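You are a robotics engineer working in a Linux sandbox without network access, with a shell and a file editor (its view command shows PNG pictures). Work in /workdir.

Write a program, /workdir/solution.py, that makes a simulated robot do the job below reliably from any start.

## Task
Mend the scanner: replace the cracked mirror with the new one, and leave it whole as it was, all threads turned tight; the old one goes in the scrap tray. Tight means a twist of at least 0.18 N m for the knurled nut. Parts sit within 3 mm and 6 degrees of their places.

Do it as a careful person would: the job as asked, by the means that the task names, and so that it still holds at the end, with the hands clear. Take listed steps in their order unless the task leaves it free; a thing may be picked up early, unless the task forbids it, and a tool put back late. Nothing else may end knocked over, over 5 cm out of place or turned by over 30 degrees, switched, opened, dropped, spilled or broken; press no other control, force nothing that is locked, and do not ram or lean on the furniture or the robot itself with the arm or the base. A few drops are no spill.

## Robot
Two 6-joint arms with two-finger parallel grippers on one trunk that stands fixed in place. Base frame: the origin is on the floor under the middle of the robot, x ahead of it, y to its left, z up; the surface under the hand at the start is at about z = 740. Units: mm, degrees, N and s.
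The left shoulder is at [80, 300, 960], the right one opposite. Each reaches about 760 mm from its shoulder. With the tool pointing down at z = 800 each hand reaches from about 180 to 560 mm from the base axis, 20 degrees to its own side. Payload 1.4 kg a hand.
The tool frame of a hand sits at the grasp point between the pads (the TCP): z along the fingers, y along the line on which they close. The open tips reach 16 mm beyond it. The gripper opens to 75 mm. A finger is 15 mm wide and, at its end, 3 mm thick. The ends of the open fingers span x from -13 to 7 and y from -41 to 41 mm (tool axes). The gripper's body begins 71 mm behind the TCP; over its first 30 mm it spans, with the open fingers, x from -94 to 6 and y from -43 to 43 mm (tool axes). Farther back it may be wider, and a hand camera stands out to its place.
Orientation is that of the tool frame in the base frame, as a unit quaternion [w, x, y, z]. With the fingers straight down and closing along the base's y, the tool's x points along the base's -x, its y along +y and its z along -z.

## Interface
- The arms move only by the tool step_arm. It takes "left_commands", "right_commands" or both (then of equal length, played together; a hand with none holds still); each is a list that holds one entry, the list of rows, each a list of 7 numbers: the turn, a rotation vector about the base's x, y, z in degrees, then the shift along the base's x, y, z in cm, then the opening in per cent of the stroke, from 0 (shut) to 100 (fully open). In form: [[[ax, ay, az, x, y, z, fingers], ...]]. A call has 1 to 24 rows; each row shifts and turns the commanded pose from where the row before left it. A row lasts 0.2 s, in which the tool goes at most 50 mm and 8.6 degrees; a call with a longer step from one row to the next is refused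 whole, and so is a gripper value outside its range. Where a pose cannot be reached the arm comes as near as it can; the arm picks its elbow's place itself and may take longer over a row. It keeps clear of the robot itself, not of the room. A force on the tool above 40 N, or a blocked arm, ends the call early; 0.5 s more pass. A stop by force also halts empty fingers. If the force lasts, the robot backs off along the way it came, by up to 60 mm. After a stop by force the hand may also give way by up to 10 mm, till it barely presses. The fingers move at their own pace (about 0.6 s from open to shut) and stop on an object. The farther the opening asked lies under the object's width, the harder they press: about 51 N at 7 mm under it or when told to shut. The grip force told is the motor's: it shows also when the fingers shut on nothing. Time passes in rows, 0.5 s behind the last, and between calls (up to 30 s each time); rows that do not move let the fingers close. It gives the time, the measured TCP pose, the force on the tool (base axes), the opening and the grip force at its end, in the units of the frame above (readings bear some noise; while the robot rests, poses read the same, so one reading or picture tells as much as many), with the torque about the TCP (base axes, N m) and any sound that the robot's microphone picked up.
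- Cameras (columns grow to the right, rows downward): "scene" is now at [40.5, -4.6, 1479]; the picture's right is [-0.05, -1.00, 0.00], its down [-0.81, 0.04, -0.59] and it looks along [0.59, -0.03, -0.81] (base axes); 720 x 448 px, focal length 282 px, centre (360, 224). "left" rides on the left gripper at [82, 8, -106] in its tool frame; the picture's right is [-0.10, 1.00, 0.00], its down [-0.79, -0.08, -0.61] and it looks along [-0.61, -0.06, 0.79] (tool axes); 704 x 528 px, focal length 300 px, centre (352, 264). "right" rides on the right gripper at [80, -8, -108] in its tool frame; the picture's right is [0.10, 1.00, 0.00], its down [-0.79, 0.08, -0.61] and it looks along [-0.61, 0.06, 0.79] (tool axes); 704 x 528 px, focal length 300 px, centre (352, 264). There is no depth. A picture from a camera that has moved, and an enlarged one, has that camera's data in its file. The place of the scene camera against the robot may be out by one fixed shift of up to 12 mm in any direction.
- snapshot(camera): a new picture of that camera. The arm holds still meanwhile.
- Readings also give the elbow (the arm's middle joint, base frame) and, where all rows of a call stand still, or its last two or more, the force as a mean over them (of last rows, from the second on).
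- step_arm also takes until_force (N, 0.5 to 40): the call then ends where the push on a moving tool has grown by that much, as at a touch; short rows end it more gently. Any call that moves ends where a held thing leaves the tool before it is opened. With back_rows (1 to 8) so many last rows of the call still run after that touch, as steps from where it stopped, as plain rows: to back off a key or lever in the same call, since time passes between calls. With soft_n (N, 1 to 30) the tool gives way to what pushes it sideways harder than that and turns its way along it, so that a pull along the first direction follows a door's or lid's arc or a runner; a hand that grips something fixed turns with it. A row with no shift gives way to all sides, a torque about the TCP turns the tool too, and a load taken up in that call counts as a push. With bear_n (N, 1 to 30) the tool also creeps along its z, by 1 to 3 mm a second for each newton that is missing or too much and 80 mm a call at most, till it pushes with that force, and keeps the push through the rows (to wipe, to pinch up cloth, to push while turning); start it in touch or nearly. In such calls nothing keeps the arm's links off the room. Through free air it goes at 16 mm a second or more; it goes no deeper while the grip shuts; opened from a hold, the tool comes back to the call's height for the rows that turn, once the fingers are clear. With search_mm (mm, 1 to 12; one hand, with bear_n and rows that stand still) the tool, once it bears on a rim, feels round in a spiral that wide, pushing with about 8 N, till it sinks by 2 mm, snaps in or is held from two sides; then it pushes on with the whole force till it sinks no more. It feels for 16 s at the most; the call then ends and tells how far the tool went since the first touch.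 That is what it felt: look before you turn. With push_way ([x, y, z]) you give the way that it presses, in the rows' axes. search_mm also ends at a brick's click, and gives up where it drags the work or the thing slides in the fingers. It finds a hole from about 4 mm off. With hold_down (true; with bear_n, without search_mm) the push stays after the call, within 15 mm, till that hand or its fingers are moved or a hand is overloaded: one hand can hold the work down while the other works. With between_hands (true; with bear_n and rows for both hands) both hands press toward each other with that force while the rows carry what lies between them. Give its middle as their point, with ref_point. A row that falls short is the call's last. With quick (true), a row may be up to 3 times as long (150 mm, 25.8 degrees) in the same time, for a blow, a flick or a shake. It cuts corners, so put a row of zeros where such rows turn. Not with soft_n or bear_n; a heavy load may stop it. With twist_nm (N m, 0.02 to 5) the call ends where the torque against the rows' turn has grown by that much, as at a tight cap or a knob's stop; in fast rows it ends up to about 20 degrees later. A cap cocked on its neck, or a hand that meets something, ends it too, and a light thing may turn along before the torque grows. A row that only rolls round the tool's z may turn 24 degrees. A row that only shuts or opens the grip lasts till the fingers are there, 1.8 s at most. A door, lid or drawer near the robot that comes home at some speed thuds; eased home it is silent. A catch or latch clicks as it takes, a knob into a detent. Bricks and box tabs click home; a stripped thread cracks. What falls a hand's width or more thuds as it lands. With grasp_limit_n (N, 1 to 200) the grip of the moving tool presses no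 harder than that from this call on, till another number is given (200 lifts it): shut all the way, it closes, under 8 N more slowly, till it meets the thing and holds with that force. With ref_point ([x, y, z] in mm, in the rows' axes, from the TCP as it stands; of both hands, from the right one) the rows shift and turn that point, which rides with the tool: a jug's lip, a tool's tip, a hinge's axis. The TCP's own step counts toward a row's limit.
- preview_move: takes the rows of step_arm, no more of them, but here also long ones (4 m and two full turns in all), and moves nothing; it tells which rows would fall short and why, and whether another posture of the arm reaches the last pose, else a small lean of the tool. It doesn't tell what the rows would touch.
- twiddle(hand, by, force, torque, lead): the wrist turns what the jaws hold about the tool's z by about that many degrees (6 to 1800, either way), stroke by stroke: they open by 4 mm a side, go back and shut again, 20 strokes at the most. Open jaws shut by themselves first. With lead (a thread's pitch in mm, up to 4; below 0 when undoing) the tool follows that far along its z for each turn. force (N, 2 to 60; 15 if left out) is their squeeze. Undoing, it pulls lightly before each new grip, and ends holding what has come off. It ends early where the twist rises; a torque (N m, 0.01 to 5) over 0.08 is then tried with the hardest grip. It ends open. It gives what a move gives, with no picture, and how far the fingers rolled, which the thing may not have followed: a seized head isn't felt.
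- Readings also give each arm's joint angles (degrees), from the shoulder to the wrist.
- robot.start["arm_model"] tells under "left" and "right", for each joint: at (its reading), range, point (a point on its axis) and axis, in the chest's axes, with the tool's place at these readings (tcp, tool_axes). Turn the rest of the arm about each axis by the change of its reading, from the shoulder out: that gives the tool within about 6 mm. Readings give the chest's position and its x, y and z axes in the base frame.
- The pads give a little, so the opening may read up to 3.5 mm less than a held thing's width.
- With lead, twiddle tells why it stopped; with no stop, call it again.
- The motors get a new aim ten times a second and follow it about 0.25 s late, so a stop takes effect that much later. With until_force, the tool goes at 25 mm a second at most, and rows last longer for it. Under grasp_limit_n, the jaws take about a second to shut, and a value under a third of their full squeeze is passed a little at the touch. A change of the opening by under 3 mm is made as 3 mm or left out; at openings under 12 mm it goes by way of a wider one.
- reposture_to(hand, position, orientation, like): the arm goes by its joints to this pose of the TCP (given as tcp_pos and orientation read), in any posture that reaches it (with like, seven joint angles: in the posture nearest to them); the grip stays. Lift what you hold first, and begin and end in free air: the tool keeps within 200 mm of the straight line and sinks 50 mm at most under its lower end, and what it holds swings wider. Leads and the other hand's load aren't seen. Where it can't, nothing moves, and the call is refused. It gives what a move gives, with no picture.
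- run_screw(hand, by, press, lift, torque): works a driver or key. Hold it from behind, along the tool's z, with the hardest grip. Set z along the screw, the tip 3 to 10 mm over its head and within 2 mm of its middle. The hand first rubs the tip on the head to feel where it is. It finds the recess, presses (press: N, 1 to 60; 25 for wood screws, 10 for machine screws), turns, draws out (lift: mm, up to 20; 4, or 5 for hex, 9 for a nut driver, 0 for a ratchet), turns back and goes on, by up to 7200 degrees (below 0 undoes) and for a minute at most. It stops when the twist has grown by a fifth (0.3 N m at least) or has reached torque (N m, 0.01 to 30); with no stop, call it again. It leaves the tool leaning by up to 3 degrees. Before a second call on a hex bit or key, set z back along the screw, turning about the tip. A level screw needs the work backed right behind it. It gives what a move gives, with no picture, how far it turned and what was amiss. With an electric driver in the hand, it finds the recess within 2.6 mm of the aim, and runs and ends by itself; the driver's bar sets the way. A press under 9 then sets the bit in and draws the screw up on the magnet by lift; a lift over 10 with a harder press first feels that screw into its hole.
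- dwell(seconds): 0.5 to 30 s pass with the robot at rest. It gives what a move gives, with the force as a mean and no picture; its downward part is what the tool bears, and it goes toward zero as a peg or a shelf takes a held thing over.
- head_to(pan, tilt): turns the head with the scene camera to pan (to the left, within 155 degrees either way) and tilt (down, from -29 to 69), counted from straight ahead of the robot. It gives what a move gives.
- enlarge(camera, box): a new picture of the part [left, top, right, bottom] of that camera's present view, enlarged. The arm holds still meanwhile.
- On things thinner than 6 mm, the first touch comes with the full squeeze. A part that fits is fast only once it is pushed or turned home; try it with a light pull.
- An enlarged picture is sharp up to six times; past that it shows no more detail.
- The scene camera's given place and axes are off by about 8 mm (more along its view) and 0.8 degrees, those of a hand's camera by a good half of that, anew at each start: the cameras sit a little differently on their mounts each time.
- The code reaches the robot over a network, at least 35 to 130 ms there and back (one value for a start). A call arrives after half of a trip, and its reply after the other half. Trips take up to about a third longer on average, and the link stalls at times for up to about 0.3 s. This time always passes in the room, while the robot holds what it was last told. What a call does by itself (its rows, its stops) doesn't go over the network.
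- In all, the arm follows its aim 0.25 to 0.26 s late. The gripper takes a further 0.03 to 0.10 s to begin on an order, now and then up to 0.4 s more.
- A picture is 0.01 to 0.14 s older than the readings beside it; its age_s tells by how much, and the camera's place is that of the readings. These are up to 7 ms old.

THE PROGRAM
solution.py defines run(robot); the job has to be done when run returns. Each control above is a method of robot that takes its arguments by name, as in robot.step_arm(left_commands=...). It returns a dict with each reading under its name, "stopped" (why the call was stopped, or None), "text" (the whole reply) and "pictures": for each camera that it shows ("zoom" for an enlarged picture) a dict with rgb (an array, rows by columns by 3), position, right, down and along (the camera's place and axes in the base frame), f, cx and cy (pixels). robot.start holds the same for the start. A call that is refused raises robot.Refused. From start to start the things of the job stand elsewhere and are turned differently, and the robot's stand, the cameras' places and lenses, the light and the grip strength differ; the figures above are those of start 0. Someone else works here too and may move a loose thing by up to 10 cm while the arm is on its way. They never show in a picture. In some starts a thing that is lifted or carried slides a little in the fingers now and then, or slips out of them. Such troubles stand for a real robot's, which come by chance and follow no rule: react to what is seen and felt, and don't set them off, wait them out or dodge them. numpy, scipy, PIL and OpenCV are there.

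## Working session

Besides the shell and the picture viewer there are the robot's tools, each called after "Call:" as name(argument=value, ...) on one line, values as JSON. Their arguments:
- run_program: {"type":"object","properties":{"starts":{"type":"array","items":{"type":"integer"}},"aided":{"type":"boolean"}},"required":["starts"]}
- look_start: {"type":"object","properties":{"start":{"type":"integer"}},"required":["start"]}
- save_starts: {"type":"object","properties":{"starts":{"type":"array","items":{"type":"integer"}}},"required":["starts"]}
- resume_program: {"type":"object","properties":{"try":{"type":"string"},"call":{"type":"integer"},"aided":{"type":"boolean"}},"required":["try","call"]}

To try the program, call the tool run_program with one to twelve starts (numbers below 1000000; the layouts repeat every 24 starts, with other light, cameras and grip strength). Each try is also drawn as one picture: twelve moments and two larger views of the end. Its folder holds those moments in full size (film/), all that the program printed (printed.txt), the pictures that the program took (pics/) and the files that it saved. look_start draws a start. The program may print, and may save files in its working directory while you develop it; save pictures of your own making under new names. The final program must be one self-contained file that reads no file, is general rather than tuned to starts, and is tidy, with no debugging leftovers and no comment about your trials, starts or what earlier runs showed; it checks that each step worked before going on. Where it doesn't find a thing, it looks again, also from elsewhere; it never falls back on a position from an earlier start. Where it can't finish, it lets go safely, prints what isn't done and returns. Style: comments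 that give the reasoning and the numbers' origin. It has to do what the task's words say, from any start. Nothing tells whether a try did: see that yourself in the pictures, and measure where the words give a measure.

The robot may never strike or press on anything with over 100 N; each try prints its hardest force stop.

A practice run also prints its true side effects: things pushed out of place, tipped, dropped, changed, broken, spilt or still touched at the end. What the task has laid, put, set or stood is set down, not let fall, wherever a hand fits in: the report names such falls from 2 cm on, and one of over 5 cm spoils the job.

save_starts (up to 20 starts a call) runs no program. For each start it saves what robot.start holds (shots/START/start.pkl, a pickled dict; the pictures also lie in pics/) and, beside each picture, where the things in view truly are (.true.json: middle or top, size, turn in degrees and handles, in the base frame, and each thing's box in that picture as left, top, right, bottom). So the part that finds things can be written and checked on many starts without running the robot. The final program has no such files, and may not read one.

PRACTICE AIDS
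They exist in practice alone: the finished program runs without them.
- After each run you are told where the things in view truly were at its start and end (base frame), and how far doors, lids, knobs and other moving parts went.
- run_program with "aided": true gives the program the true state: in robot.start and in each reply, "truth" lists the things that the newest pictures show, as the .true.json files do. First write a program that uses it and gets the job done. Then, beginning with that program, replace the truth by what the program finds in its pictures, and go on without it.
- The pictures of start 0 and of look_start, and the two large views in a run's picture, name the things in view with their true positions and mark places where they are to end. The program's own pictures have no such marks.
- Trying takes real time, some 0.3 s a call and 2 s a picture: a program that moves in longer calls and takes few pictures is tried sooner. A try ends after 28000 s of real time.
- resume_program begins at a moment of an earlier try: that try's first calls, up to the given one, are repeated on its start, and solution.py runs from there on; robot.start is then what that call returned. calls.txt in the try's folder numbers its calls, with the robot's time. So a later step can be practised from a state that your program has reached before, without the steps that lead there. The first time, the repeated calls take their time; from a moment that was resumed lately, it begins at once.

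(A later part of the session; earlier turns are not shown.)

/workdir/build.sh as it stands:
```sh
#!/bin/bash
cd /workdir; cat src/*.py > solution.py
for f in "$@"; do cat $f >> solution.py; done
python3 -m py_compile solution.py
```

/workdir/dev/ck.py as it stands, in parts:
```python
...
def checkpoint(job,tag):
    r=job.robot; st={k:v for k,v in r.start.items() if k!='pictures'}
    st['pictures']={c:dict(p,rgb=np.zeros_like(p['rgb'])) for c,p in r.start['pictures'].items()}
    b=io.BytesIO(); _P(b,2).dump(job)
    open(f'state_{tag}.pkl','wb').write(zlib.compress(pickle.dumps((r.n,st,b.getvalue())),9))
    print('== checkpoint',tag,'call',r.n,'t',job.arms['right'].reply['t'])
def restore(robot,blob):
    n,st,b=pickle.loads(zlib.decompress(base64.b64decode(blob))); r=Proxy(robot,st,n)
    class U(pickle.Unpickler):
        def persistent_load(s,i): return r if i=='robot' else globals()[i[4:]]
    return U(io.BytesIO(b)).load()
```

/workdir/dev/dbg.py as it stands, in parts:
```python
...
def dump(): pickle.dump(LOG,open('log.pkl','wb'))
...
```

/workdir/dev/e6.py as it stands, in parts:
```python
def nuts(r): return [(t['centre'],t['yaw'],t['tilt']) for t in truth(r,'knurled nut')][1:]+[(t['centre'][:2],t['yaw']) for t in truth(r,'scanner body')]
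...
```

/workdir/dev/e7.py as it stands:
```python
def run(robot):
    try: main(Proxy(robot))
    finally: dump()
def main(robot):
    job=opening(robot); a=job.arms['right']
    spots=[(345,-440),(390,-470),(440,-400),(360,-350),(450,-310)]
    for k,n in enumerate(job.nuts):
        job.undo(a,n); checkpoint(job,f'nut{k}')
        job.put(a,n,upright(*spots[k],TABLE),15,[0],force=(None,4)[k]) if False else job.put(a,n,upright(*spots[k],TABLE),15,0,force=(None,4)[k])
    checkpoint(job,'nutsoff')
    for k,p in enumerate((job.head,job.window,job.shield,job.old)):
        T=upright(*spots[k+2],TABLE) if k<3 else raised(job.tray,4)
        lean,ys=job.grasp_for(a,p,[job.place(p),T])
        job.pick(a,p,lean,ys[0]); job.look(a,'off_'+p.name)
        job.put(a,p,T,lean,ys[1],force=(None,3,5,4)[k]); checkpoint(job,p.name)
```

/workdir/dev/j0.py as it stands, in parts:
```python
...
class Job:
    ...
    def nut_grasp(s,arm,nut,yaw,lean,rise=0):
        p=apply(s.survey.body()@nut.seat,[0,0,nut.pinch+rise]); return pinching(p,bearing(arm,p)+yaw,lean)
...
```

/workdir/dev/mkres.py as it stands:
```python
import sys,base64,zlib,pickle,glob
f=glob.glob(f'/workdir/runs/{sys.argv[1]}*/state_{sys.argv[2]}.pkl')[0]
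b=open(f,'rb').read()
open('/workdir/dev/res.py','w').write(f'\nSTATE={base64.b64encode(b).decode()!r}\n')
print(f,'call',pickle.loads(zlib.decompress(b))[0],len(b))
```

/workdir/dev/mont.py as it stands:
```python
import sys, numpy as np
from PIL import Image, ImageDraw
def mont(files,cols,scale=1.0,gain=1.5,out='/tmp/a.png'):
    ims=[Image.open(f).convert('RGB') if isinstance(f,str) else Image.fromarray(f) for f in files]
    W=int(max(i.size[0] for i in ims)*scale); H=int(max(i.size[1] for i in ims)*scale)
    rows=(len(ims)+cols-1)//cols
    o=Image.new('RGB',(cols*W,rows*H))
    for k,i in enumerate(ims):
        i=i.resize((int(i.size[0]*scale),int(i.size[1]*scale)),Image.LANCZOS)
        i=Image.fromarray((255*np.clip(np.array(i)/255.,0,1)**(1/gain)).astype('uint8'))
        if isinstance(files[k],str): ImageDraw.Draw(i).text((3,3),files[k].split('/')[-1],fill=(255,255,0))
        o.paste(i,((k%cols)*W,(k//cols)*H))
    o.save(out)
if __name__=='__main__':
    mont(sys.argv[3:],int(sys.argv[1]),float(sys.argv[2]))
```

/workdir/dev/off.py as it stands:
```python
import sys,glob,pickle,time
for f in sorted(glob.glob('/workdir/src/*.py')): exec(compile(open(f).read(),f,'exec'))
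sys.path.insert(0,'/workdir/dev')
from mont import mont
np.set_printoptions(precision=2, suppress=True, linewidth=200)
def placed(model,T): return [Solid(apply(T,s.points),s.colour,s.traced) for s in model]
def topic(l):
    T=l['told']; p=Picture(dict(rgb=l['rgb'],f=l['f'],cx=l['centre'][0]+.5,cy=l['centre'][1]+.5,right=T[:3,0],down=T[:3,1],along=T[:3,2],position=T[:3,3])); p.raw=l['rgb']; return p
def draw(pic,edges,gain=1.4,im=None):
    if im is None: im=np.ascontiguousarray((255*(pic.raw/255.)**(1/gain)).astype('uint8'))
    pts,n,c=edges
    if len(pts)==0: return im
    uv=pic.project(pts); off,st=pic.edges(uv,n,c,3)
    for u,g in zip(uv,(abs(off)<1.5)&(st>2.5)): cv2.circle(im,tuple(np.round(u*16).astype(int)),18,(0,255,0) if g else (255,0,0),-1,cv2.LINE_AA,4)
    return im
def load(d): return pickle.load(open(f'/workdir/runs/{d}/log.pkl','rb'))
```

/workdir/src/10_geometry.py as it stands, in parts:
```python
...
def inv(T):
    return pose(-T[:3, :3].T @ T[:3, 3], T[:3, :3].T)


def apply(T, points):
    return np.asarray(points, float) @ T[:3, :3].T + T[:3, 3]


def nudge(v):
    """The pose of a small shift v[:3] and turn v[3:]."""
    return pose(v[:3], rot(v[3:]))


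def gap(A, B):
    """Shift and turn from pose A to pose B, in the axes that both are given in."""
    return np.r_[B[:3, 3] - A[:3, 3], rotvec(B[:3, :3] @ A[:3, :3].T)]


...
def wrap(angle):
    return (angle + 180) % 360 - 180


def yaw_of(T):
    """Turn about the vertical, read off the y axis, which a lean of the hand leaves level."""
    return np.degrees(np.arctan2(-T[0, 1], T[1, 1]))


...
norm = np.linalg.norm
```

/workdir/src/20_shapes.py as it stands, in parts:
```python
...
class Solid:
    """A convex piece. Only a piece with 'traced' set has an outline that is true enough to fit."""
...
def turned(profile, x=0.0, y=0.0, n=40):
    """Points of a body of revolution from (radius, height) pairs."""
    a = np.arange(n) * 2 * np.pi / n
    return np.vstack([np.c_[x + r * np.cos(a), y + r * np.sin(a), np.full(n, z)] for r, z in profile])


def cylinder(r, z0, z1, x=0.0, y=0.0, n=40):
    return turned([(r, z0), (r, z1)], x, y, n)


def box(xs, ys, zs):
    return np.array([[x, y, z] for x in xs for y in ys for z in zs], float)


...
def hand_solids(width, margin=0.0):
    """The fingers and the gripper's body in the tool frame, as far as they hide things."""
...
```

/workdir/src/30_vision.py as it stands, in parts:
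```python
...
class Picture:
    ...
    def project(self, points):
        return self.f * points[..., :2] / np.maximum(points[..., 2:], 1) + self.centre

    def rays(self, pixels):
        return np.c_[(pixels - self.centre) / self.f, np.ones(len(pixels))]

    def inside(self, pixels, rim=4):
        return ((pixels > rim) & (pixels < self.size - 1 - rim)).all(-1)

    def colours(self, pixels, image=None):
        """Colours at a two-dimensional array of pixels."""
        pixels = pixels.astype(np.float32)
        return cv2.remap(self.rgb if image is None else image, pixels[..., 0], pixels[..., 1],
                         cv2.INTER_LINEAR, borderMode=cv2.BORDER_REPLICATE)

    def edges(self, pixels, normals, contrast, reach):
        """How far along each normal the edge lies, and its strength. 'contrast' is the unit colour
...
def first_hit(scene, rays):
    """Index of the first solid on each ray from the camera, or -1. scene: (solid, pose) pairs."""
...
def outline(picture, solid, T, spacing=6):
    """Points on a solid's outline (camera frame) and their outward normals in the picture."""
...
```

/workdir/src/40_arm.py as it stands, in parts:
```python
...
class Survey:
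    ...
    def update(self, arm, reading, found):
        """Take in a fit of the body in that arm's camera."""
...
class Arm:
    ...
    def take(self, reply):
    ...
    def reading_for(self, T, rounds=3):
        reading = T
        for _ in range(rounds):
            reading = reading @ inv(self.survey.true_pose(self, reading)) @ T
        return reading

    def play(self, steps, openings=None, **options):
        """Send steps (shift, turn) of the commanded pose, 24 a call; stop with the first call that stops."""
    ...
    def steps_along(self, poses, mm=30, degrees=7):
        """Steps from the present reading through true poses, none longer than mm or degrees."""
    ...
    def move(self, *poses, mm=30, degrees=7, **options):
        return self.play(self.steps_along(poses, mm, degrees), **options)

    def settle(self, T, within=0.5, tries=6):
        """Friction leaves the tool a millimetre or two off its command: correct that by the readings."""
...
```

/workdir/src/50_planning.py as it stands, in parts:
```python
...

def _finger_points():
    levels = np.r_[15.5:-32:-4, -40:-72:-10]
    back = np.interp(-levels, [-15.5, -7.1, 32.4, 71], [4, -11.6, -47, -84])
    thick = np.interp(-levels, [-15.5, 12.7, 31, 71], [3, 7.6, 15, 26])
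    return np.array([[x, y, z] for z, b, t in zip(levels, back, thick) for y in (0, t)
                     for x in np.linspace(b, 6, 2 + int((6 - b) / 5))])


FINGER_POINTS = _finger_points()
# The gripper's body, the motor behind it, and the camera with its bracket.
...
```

View /tmp/a.png

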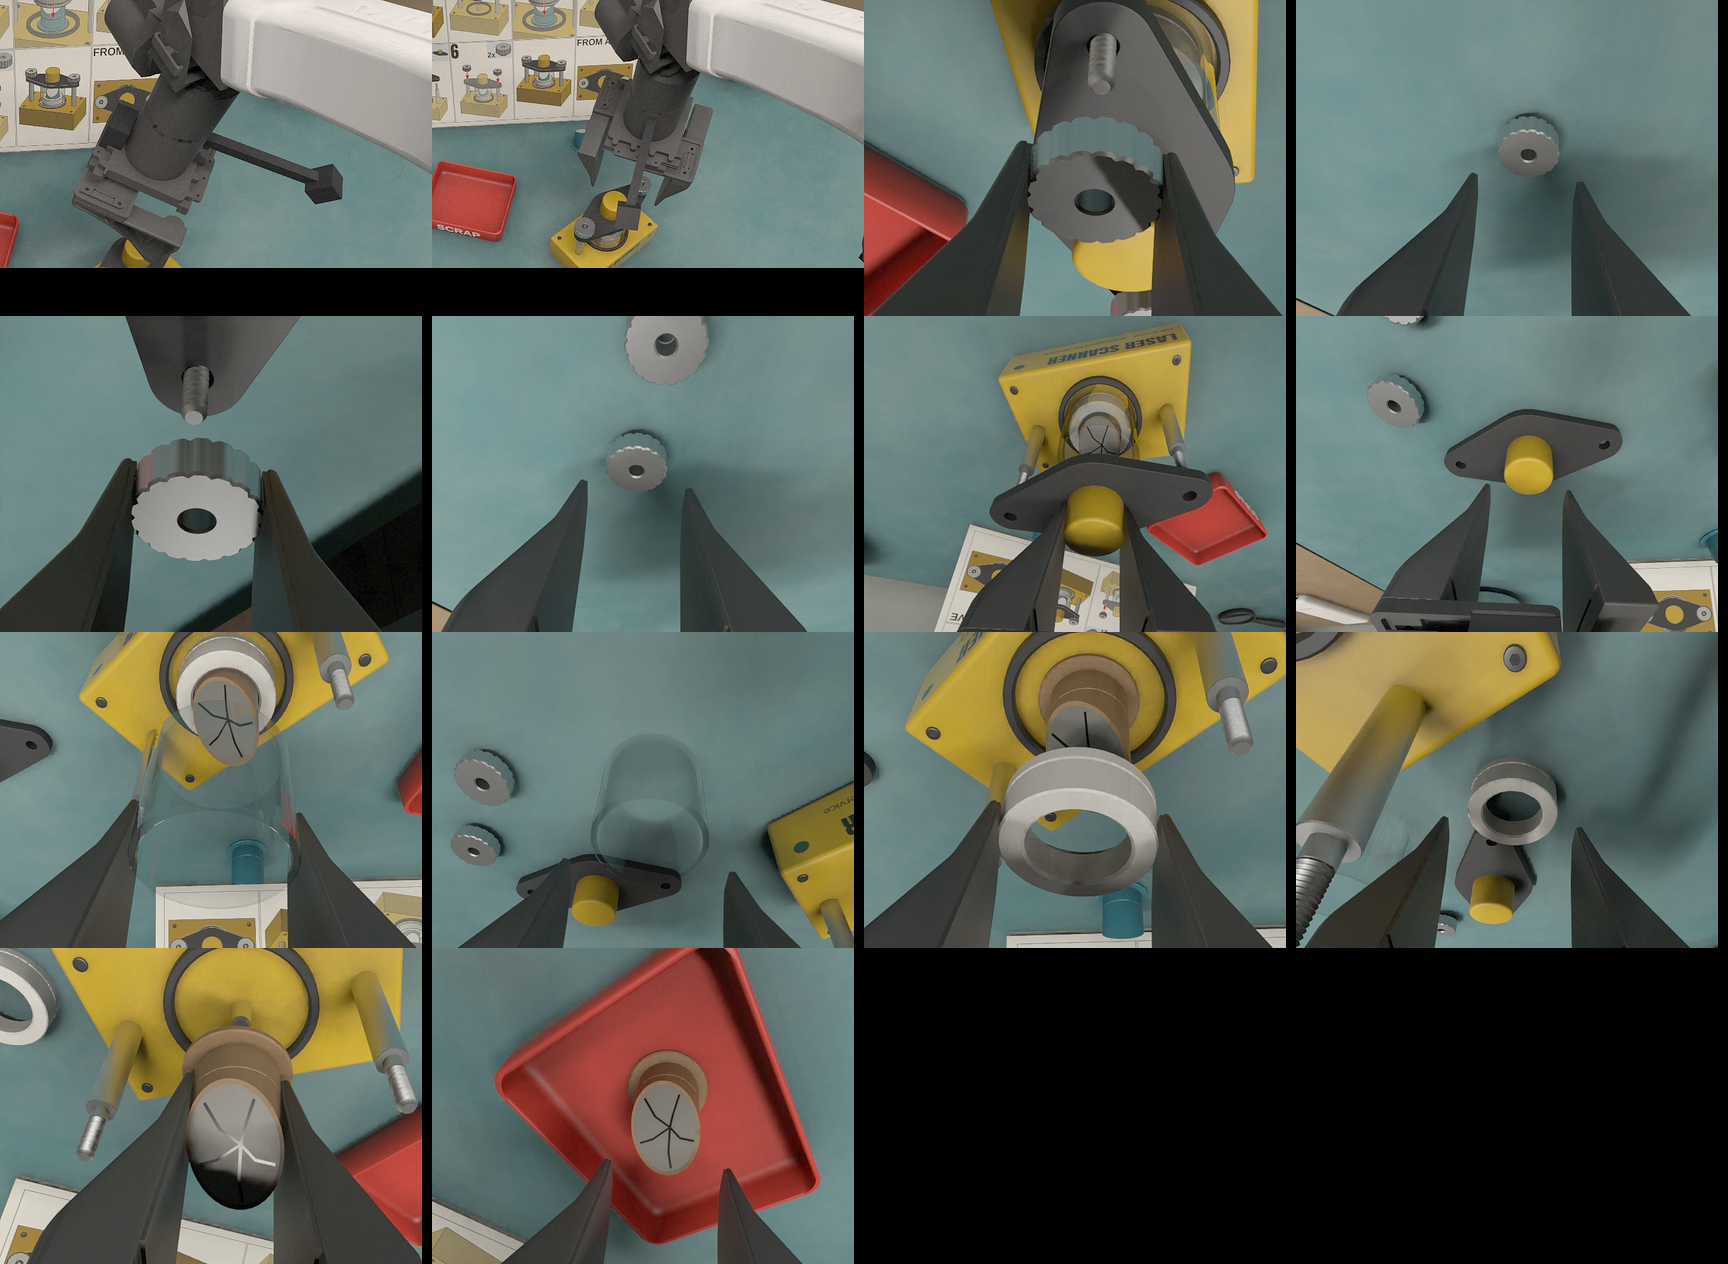

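```bash
cd /workdir
python3 - <<'E'
exec(open('/workdir/dev/off.py').read())
L=load('009_start9')
mont([L[i]['rgb'] for i in (30,32,33,28,23,24)],3,0.9)
E
```

```text
(no output)
```

View /tmp/a.png

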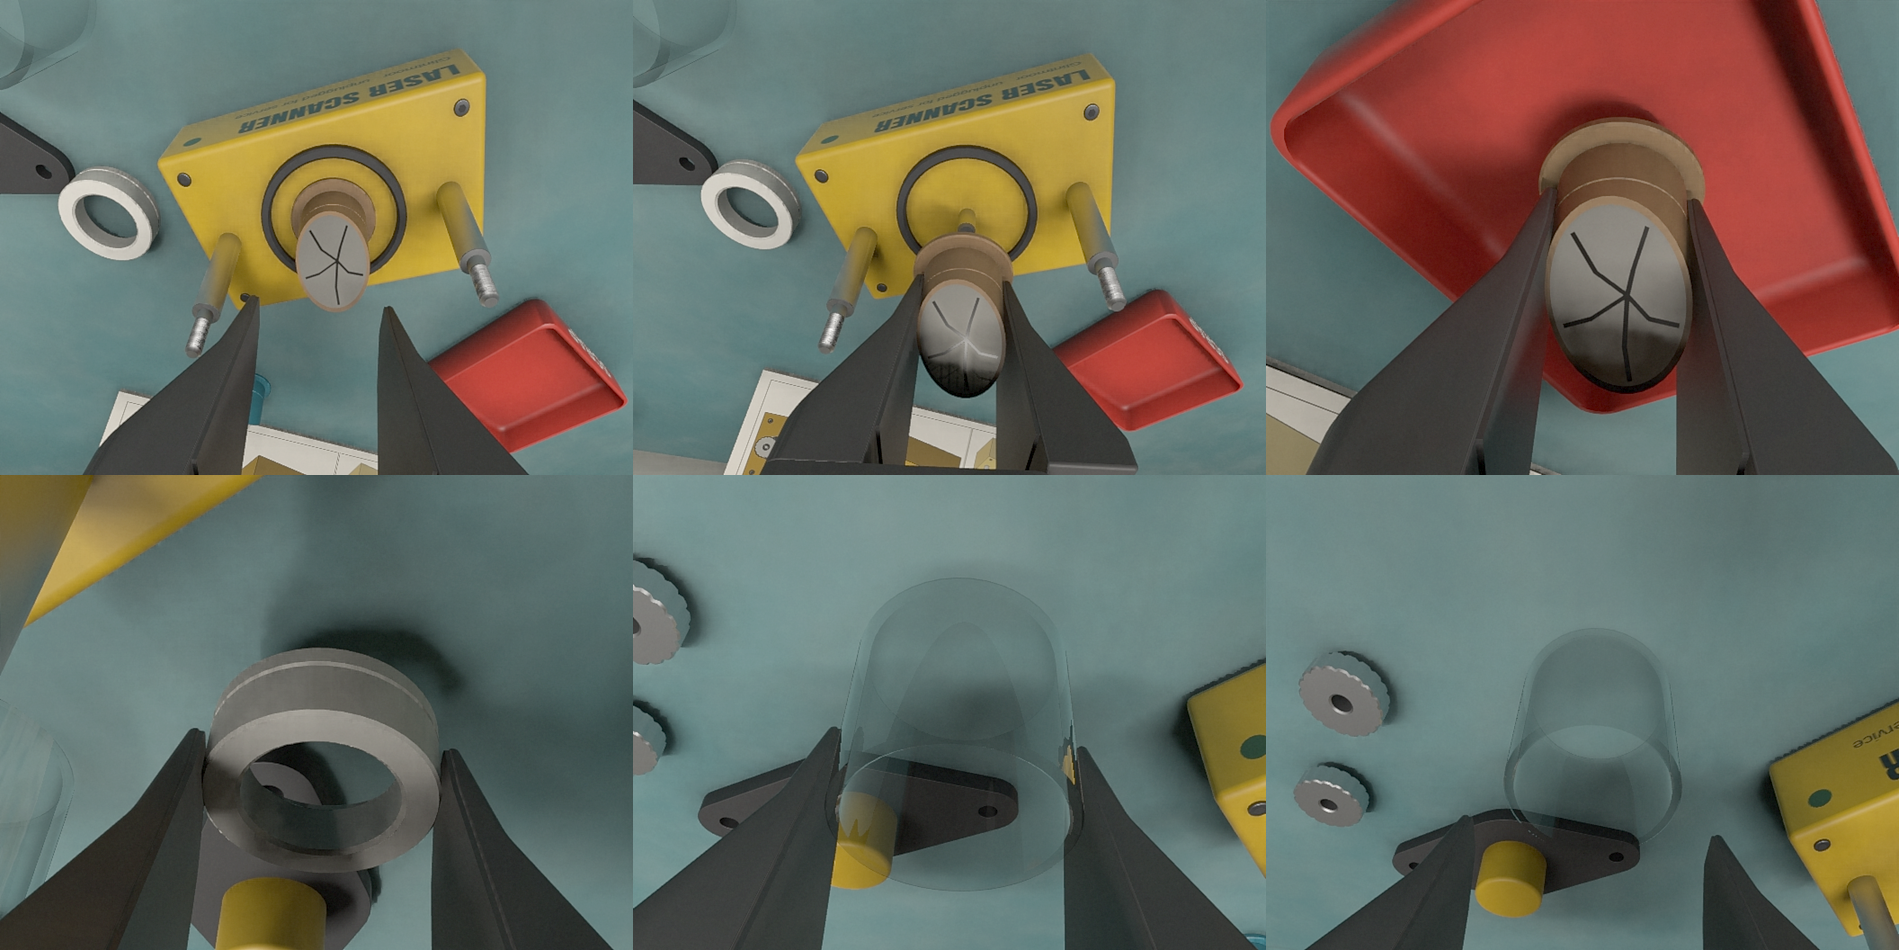

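```bash
cd /workdir && cat > dev/m1.py <<'E'
exec(open('/workdir/dev/off.py').read())
L=load('009_start9')
def rect(pic,T,z,half,cx=0,cy=0,n=440):
    u=(np.arange(n)+.5)/n*2*half-half; X,Y=np.meshgrid(u+cx,-u+cy); P=apply(T,np.stack([X,Y,np.full_like(X,z)],-1))
    im=pic.colours(pic.project(P),pic.raw.astype('float32')); im=np.ascontiguousarray((255*np.clip(im/255,0,1)**(1/1.2)).astype('uint8'))
    step=1 if half<12 else 5
    for v in np.arange(-(half//step)*step,half,step):
        k=int((v+half)/2/half*n); l=8 if v%(5*step) else 18
        cv2.line(im,(k,n//2-l),(k,n//2+l),(255,0,0),1); cv2.line(im,(n//2-l,k),(n//2+l,k),(255,0,0),1)
    return im
def camT(l,key='P'): return inv(l['tool']@l['mount'])@l[key]
if __name__=='__main__':
    ims=[]
    l=L[32]; p=topic(l); ims+=[rect(p,l['T'],4.7,36),rect(p,l['T'],74,8,52),rect(p,l['T'],52,8,-52)]
    l=L[6]; p=topic(l); ims+=[rect(p,camT(l),14.4,16),rect(p,camT(l,'body'),60,11,52)]
    l=L[26]; p=topic(l); ims+=[rect(p,camT(l),18,28)]
    l=L[24]; p=topic(l); ims+=[rect(p,camT(l),52,34),rect(p,camT(l),0,34)]
    mont(ims,4,1,1)
E
python3 dev/m1.py
```

```text
(no output)
```

View /tmp/a.png

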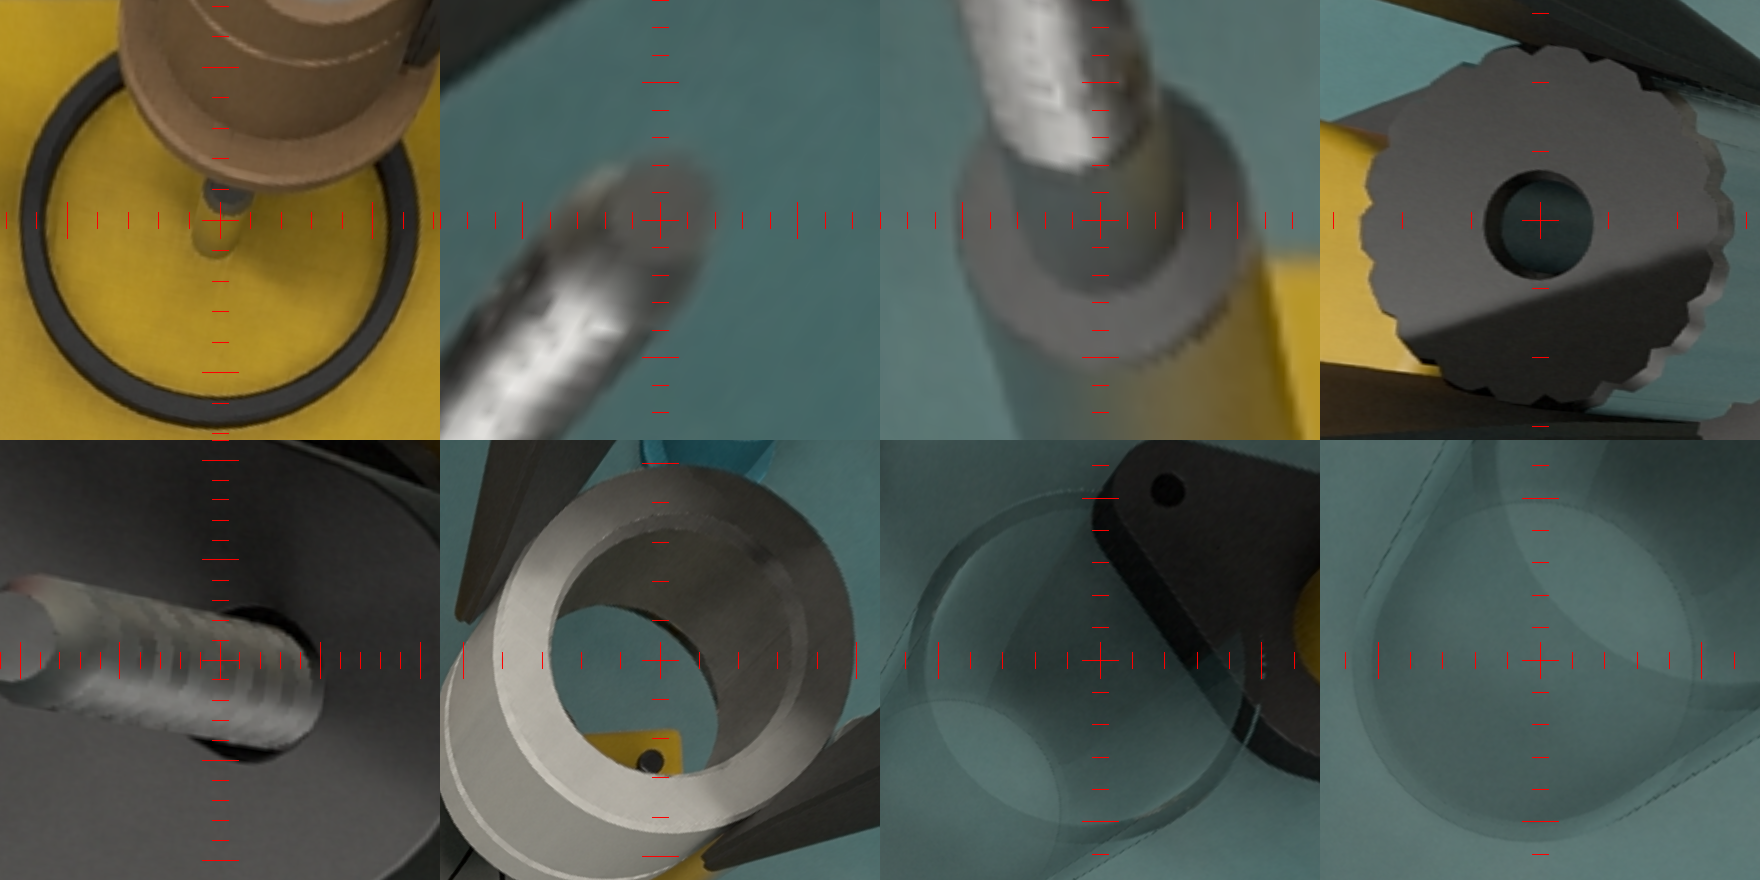

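```bash
cd /workdir && cat > dev/m2.py <<'E'
exec(open('/workdir/dev/off.py').read())
from scipy.optimize import least_squares
def camT(l,key='P'): return inv(l['tool']@l['mount'])@l[key]
def sd(pic,pts,T,px):
    uv=pic.project(apply(T,pts)); h=uv[cv2.convexHull(uv.astype('float32'),returnPoints=False)[:,0]]
    e=np.roll(h,-1,0)-h; n=np.c_[e[:,1],-e[:,0]]/np.maximum(norm(e,axis=1,keepdims=True),1e-9)
    return ((px[:,None]-h)*n).sum(2).max(1)
def edges_by_solid(pic,model,T,others):
    out=[]
    for i,s in enumerate(model):
        m=[Solid(x.points,x.colour,j==i) for j,x in enumerate(model)]
        scene=[(x,T) for x in model]+list(others)
        if not s.traced: out.append(None); continue
        pts,n=outline(pic,s,T,4); px=pic.project(pts)
        w=first_hit(scene,pic.rays(px-1.5*n)); b=first_hit(scene,pic.rays(px+1.5*n)); tr=np.array([x.traced for x,_ in scene]+[True])
        k=pic.inside(px)&(w==i)&(b!=i)&tr[b]; out.append((pts[k],n[k],np.full((k.sum(),3),np.nan)))
    return out
def adjust(build,p0,free,views,reaches=(10,8,6,4,3,3),show=True):
    """views: (pic,T,others,spread)"""
    P=dict(p0); Ts=[v[1] for v in views]
    for reach in reaches:
        model=[Solid(x) for x in build(P)]; data=[]
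        for (pic,_,oth,_),T in zip(views,Ts):
            d=[]
            for e in edges_by_solid(pic,model,T,oth):
                if e is None or len(e[0])==0: d.append(np.zeros((0,2))); continue
                px=pic.project(e[0]); off,st=pic.edges(px,e[1],e[2],reach); d.append((px+e[1]*off[:,None])[st>1.5])
            data.append(d)
        def res(x):
            Q=dict(P,**dict(zip(free,x))); pts=build(Q); r=[]
            for k,(v,d) in enumerate(zip(views,data)):
                u=x[len(free)+6*k:][:6]; T=Ts[k]@nudge(u)
                r+=[sd(v[0],q,T,px) for q,px in zip(pts,d) if len(px)]+[gap(np.eye(4),inv(v[1])@T)/np.array(v[3])]
            return np.concatenate(r)
        o=least_squares(res,np.r_[[P[k] for k in free],np.zeros(6*len(views))],loss='cauchy',f_scale=max(.7,reach/4),diff_step=None,max_nfev=25,x_scale=1.0)
        P.update(zip(free,o.x)); Ts=[T@nudge(o.x[len(free)+6*k:][:6]) for k,T in enumerate(Ts)]
    print({k:round(float(P[k]),2) for k in free},'median',np.median(abs(o.fun)).round(2))
    model=[Solid(x) for x in build(P)]; ims=[]
    for v,T in zip(views,Ts):
        print('  ',gap(np.eye(4),inv(v[1])@T)); im=None
        for e in edges_by_solid(v[0],model,T,v[2]): im=draw(v[0],e,1.2,im)
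        ims.append(im)
    return P,ims
def fingers(l): return [(s,inv(l['mount'])) for s in hand_solids(l['width'],1.5)]
def cut(r,z0,mid,slope,n=40,lift=None):
    c=turned([(r,0)],n=n); top=c+[0,0,1]*(mid+slope*c[:,1:2])
    return np.vstack([c+[0,0,z0],top]) if lift is None else np.vstack([top+[0,0,lift],top-[0,0,1]])
if __name__=='__main__':
    L=load('009_start9'); H=[2,2,2,2,2,4]
    def V(i,spread=H): l=L[i]; return (topic(l),camT(l),fingers(l),spread)
    l=L[30]; seated=(topic(l),l['T'],fingers(l),[.7,.7,.1,.1,.1,3])
    b=lambda p:[cylinder(p['rf'],0,p['hf']),cut(p['r'],p['hf']-.1,p['mid'],p['s']),cut(p['ri'],0,p['mid'],p['s'],lift=.05)]
    P,ims=adjust(b,dict(rf=19.5,hf=3,r=15,mid=33,s=1,ri=13.7),['rf','hf','r','mid','s','ri'],[seated,V(31),V(33),V(34,[2,2,2,.3,.3,4])])
    b=lambda p:[cylinder(p['r'],0,p['h']),cylinder(p['r2'],p['h']-1,p['h']+.03),cylinder(p['ri'],p['h']-.1,p['h']+.06)]
    P,i2=adjust(b,dict(r=23.5,h=18,r2=23.3,ri=16.7),['r2','ri','h'],[V(26),V(28),V(29)])
    P,i3=adjust(b,dict(r=28,h=52,r2=28,ri=25),['ri','h'],[V(21),V(23),V(24)])
    b=lambda p:[cylinder(p['r'],p['z0'],p['h']),cylinder(p['r'],p['h']-.1,p['h']+.03),cylinder(p['ri'],p['h']-.1,p['h']+.06)]
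    P,i4=adjust(b,dict(r=13.3,h=14.4,z0=5.1,ri=3.9),['z0','ri'],[V(6),V(8),V(9),V(11),V(13),V(14)])
    mont(ims+i2+i3+i4,4,0.68,1)
E
time python3 dev/m2.py
```

```text
{'rf': 19.68, 'hf': 1.15, 'r': 15.06, 'mid': 32.76, 's': 0.87, 'ri': 15.17} median 0.13
   [ 0.4   0.36 -0.   -1.73  0.33 -0.79]
   [ 0.17  0.48  0.84 -1.35  0.32 -0.72]
   [ 0.21  0.22  1.16 -1.17  0.27 -0.9 ]
   [ 1.02 -1.84  3.17 -0.04  0.21 -1.17]
{'r2': 24.85, 'ri': 16.24, 'h': 23.93} median 0.37
   [  6.1    6.36 -11.63   1.49  -0.09  -4.18]
   [  5.37   5.87 -11.2    1.1    0.12   3.21]
   [  9.35   7.95 -23.31   0.32  -0.87   1.2 ]
{'ri': 25.53, 'h': 51.83} median 0.38
   [-0.04 -0.27 -0.35 -0.13  0.06  3.39]
   [ 0.21 -0.12 -0.71 -0.28  0.03  0.01]
   [-0.15  0.46 -3.34 -0.85  0.07  2.66]
{'z0': 4.24, 'ri': 3.99} median 0.58
   [ 0.01 -0.41 -0.21 -0.35 -1.55 -1.55]
   [-0.52  0.55 -1.02 -0.32 -1.66 -2.12]
   [-0.8   1.8  -1.9   1.01  0.57 -1.63]
   [-0.99 -0.84 -0.54  0.16 -1.17  0.22]
   [-4.87 -0.2  -3.56  1.44  2.93 -6.74]
   [-3.22  0.28 -3.9  -0.71  2.43 -1.73]
real	0m28.216s
user	0m51.858s
sys	0m0.176s
```

View /tmp/a.png

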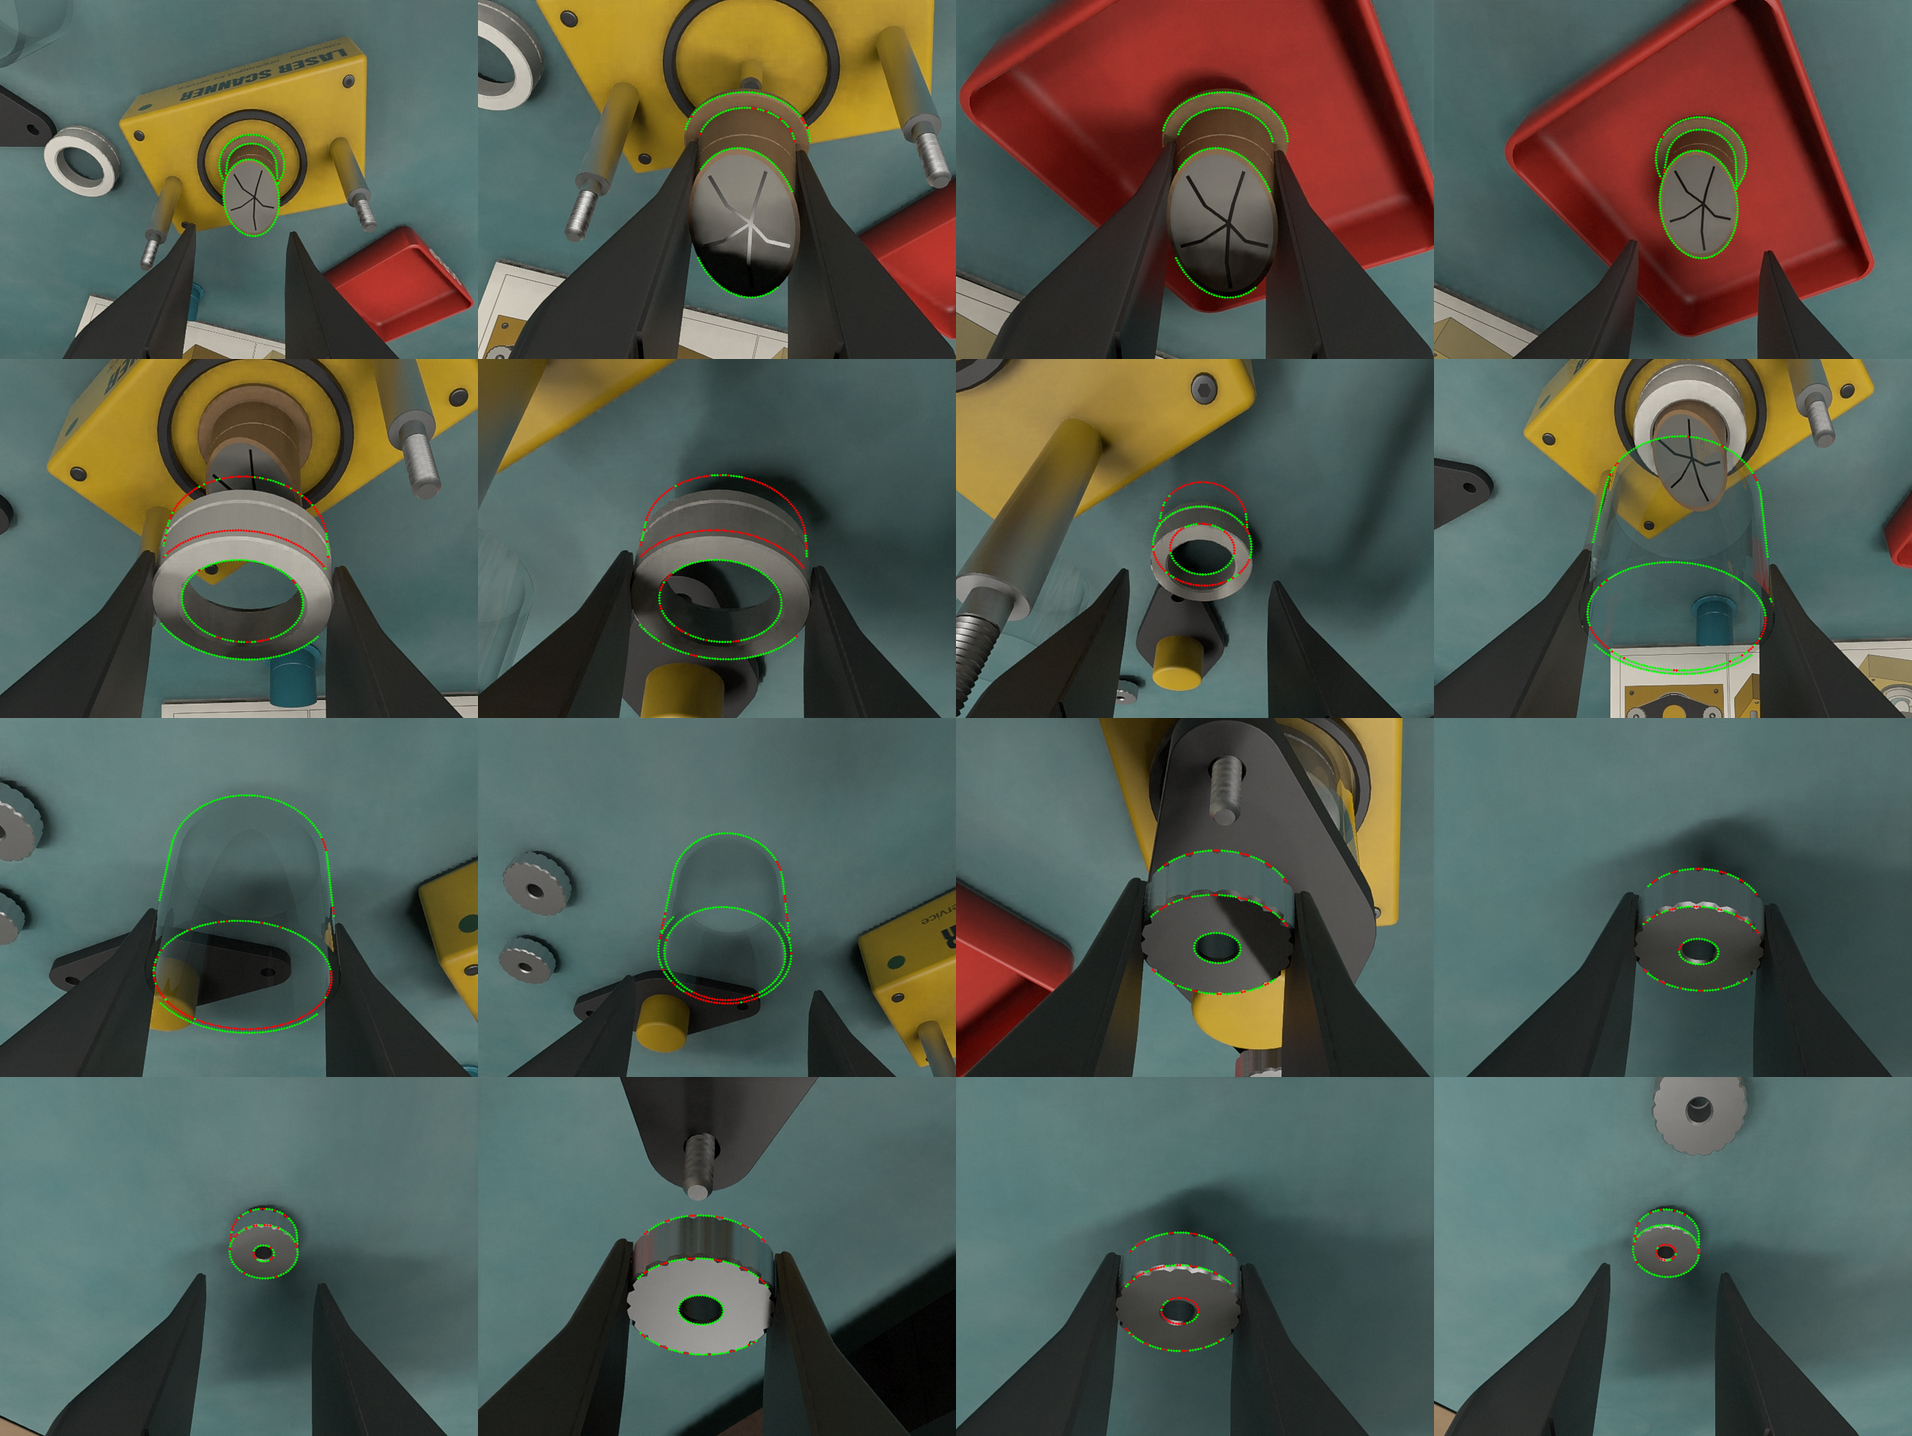

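```bash
cd /workdir && python3 - <<'E'
s=open('src/50_planning.py').read()
a=s.index('def _finger_points'); b=s.index('FINGER_POINTS =')
s=s[:a]+'''def finger_points():
    """Points round a finger's cross-sections, closer together than a stud is thick."""
    points = []
    for z in np.r_[15.5:-48:-4, -52:-72:-9]:
        back = np.interp(-z, [-15.5, -7.1, 32.4, 71], [4, -11.6, -47, -84])
        thick = np.interp(-z, [-15.5, 12.7, 31, 71], [3, 7.6, 15, 26])
        xs, ys = np.linspace(back, 6, 2 + int((6 - back) / 5)), np.linspace(0, thick, 2 + int(thick / 5))
        points += [box(xs, (0, thick), (z,)), box((back, 6), ys, (z,))]
    return np.unique(np.vstack(points), axis=0)


'''+s[b:].replace('_finger_points','finger_points')
open('src/50_planning.py','w').write(s)
E
cat > dev/e8.py <<'E'
def run(robot):
    try: main(restore(robot,STATE))
    finally: dump()
def main(job):
    a=job.arms['right']; robot=job.robot; nut=job.nuts[0]; a.take(robot.dwell(seconds=.5)); A=100; lean=15
    G=lambda y,h=0:job.nut_grasp(a,nut,y,lean,h)
    def tr():
        r=robot.snapshot(camera='right'); return [(t['name'][:3],t['centre'],t['yaw'],t['tilt']) for t in r['truth'] if t['name']=='scanner body' or t['name']=='knurled nut' and norm(t['centre'][:2]-G(0)[:2,3])<30]
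    def st(tag,T): print(tag,gap(T,a.tool),'F',a.force,'Tz',a.torque[2],'w',a.width,a.reply['right_grasp_force'],(a.reply['stopped'] or '')[:70],a.reply['t'])
    a.move(G(A,17),mm=5); a.settle(G(A,17),.4); st('over',G(A,17))
    for h in (12,9,6,4): a.move(G(A,h),mm=2); st('down %d'%h,G(A,6))
    h=6
    for k in range(14):
        a.settle(G(A,h),0.8,2) if k else None
        ys=np.linspace(A,-A,14); s=a.steps_along([G(y,max(0,h+(y-A)/360-1)) for y in ys[1:]],60,25)
        g=22.5 if k==0 else 24.3
        ok=a.play([np.zeros(6)]*2+s,[g]*(2+len(s)),quick=True,twist_nm=0.15); h=max(0,h-2*A/360); st('stroke %d'%k,G(-A,h))
        y0=wrap(yaw_of(a.tool)-yaw_of(G(0)))
        s=a.steps_along([G(y,h) for y in np.linspace(y0,A,10)[1:]],80,25)
        a.play([np.zeros(6)]*2+s,[38]*(2+len(s)),quick=True); print('   ',tr())
        if not ok and k>6: break
    a.settle(G(A,0),.6); checkpoint(job,'snug'); a.play([np.zeros(6)]*4,[21]*4); st('grip',G(A))
    for k in range(1,16):
        s=gap(a.reading_for(G(A-2*k+2)),a.reading_for(G(A-2*k))); a.play([s,s*0,s*0]); st('cmd %d'%(-2*k),G(A))
        if k%3==0: print('   ',tr())
        if abs(a.torque[2])>0.7: break
    a.play([np.zeros(6)]*3,[38]*3); st('open',G(A)); print('   ',tr())
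E
python3 dev/mkres.py 009 nut0; ./build.sh dev/dbg.py dev/ck.py dev/j0.py dev/res.py dev/e8.py; sed -n 58,62p runs/009_start9/calls.txt
```

```text
/workdir/runs/009_start9/state_nut0.pkl call 60 26113
58 122.2 s step_arm
59 122.3 s enlarge
60 122.4 s enlarge
61 128.1 s step_arm
62 128.9 s step_arm
```

Call:
resume_program(try="009_start9", call=60, aided=true)

```text
start 9: the program ran to its end; ended at 264 s after 86 calls; force stops 0; side effects: none; picture: runs/010_start9/film.png
truly, at the start (base frame, mm): scanner body middle [382.0, -205.0, 800.0], turned -58.0 degrees; mirror middle [575.0, -216.0, 764.0], turned 86.0 degrees; light shield middle [382.0, -205.0, 795.0], turned -58.0 degrees; scanner window middle [382.0, -205.0, 812.0], turned -58.0 degrees; laser head middle [382.0, -205.0, 854.0], turned -58.0 degrees; knurled nut middle [355.0, -161.0, 854.0], turned -58.0 degrees; knurled nut middle [410.0, -249.0, 854.0], turned -58.0 degrees; cracked mirror middle [382.0, -205.0, 810.0], turned -58.0 degrees; scan scrap top [478.0, -16.0, 744.0], turned -112.0 degrees; scrap tray middle [478.0, -16.0, 755.0], turned -112.0 degrees
truly, at the end (base frame, mm): scanner body middle [382.0, -206.0, 800.0], turned -58.0 degrees; mirror middle [575.0, -216.0, 764.0], turned 86.0 degrees; light shield middle [382.0, -206.0, 795.0], turned -58.0 degrees; scanner window middle [382.0, -206.0, 812.0], turned -59.0 degrees; laser head middle [382.0, -206.0, 854.0], turned -58.0 degrees; knurled nut middle [355.0, -162.0, 854.0], turned -58.0 degrees; knurled nut middle [409.0, -250.0, 854.0], turned 146.0 degrees; cracked mirror middle [382.0, -206.0, 810.0], turned -58.0 degrees; scan scrap top [478.0, -16.0, 744.0], turned -112.0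 degrees; scrap tray middle [478.0, -16.0, 755.0], turned -112.0 degrees; leaflet middle [727.0, -115.0, 873.0], turned -94.0 degrees; steel parts dish middle [730.0, -540.0, 761.0], turned -71.0 degrees
66.0, 0)]
stroke 11 [  0.27  -3.14  -1.24  -0.72   0.13 169.59] F [-3.5 -0.6 -0.5] Tz -0.1 w 25.9 12.2 stopped in row 5 (right hand): the torque grew by the amount asked; th 239.0
    [('sca', [382.0, -206.0, 800.0], -58.0, 0), ('knu', [409.0, -250.0, 854.0], 159.0, 0)]
== checkpoint snug call 123 t 242.0
grip [ 0.36 -0.02 -0.38  0.18  0.4   0.09] F [-0.12  0.44  0.19] Tz -0.05 w 25.5 35.3  243.7
cmd -2 [ 0.64  0.5  -0.15  0.14  0.24 -0.5 ] F [ 1.71 -0.3   0.3 ] Tz 0.15 w 25.5 35.1  244.9
cmd -4 [ 0.54 -0.01 -0.32  0.14  0.18 -2.42] F [ 2.35 -0.28  0.88] Tz 0.16 w 25.5 35.5  246.1
cmd -6 [ 0.54 -0.63 -0.1   0.22  0.2  -4.14] F [3.74 0.31 0.18] Tz 0.2 w 25.5 35.5  247.3
    [('sca', [382.0, -206.0, 800.0], -58.0, 0), ('knu', [409.0, -250.0, 854.0], 155.0, 0)]
cmd -8 [ 0.52 -0.63 -0.07  0.24  0.18 -6.19] F [4.17 0.34 0.19] Tz 0.24 w 25.5 35.4  248.6
cmd -10 [ 0.51 -0.62 -0.03  0.19 -0.01 -7.78] F [4.61 0.15 0.59] Tz 0.27 w 25.5 36.0  249.8
cmd -12 [ 0.27  0.32 -0.33 -0.02  0.03 -9.89] F [ 4.5  -0.36  1.56] Tz 0.3 w 25.6 35.5  251.0
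    [('sca', [382.0, -206.0, 800.0], -58.0, 0), ('knu', [409.0, -250.0, 854.0], 149.0, 0)]
cmd -14 [  0.37  -0.09  -0.38   0.1   -0.12 -11.55] F [ 3.3  -0.06  0.91] Tz 0.26 w 25.6 35.8  252.3
cmd -16 [  0.16  -0.09  -0.43   0.15  -0.29 -13.69] F [ 4.17 -0.28  1.16] Tz 0.3 w 25.6 36.7  253.5
cmd -18 [  0.16  -0.19  -0.44   0.13   0.01 -15.69] F [ 0.77 -0.09  0.28] Tz 0.28 w 25.8 36.7  254.7
    [('sca', [382.0, -206.0, 800.0], -58.0, 0), ('knu', [409.0, -250.0, 854.0], 147.0, 0)]
cmd -20 [  0.04   0.12  -0.37   0.29  -0.21 -17.91] F [ 4.26 -0.33  1.11] Tz 0.28 w 25.8 36.9  256.0
cmd -22 [  0.14   0.12  -0.48   0.29   0.07 -19.75] F [-0.68  0.15 -0.05] Tz 0.25 w 25.9 37.6  257.1
cmd -24 [  0.03   0.02  -0.43   0.42   0.03 -22.03] F [-3.1   0.28 -0.09] Tz 0.22 w 25.9 37.1  258.3
    [('sca', [382.0, -206.0, 800.0], -58.0, 0), ('knu', [409.0, -250.0, 854.0], 147.0, 0)]
cmd -26 [ -0.11   1.05  -0.5    0.35  -0.09 -24.57] F [-0.8  -0.26  0.16] Tz 0.17 w 25.8 37.8  259.6
cmd -28 [ -0.     0.54  -0.5    0.34   0.21 -26.57] F [-0.95 -0.08  1.11] Tz 0.16 w 25.8 37.0  260.8
cmd -30 [ -0.02   0.55  -0.39   0.24   0.22 -28.86] F [2.72 0.31 0.59] Tz 0.11 w 25.6 36.3  262.0
    [('sca', [382.0, -206.0, 800.0], -58.0, 0), ('knu', [409.0, -250.0, 854.0], 146.0, 0)]
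open [ -0.71   0.45  -0.59   0.3    0.4  -29.48] F [2.67 0.29 0.14] Tz 0.04 w 37.6 0.1  263.5
    [('sca', [382.0, -206.0, 800.0], -58.0, 0), ('knu', [409.0, -250.0, 854.0], 146.0, 0)]
```

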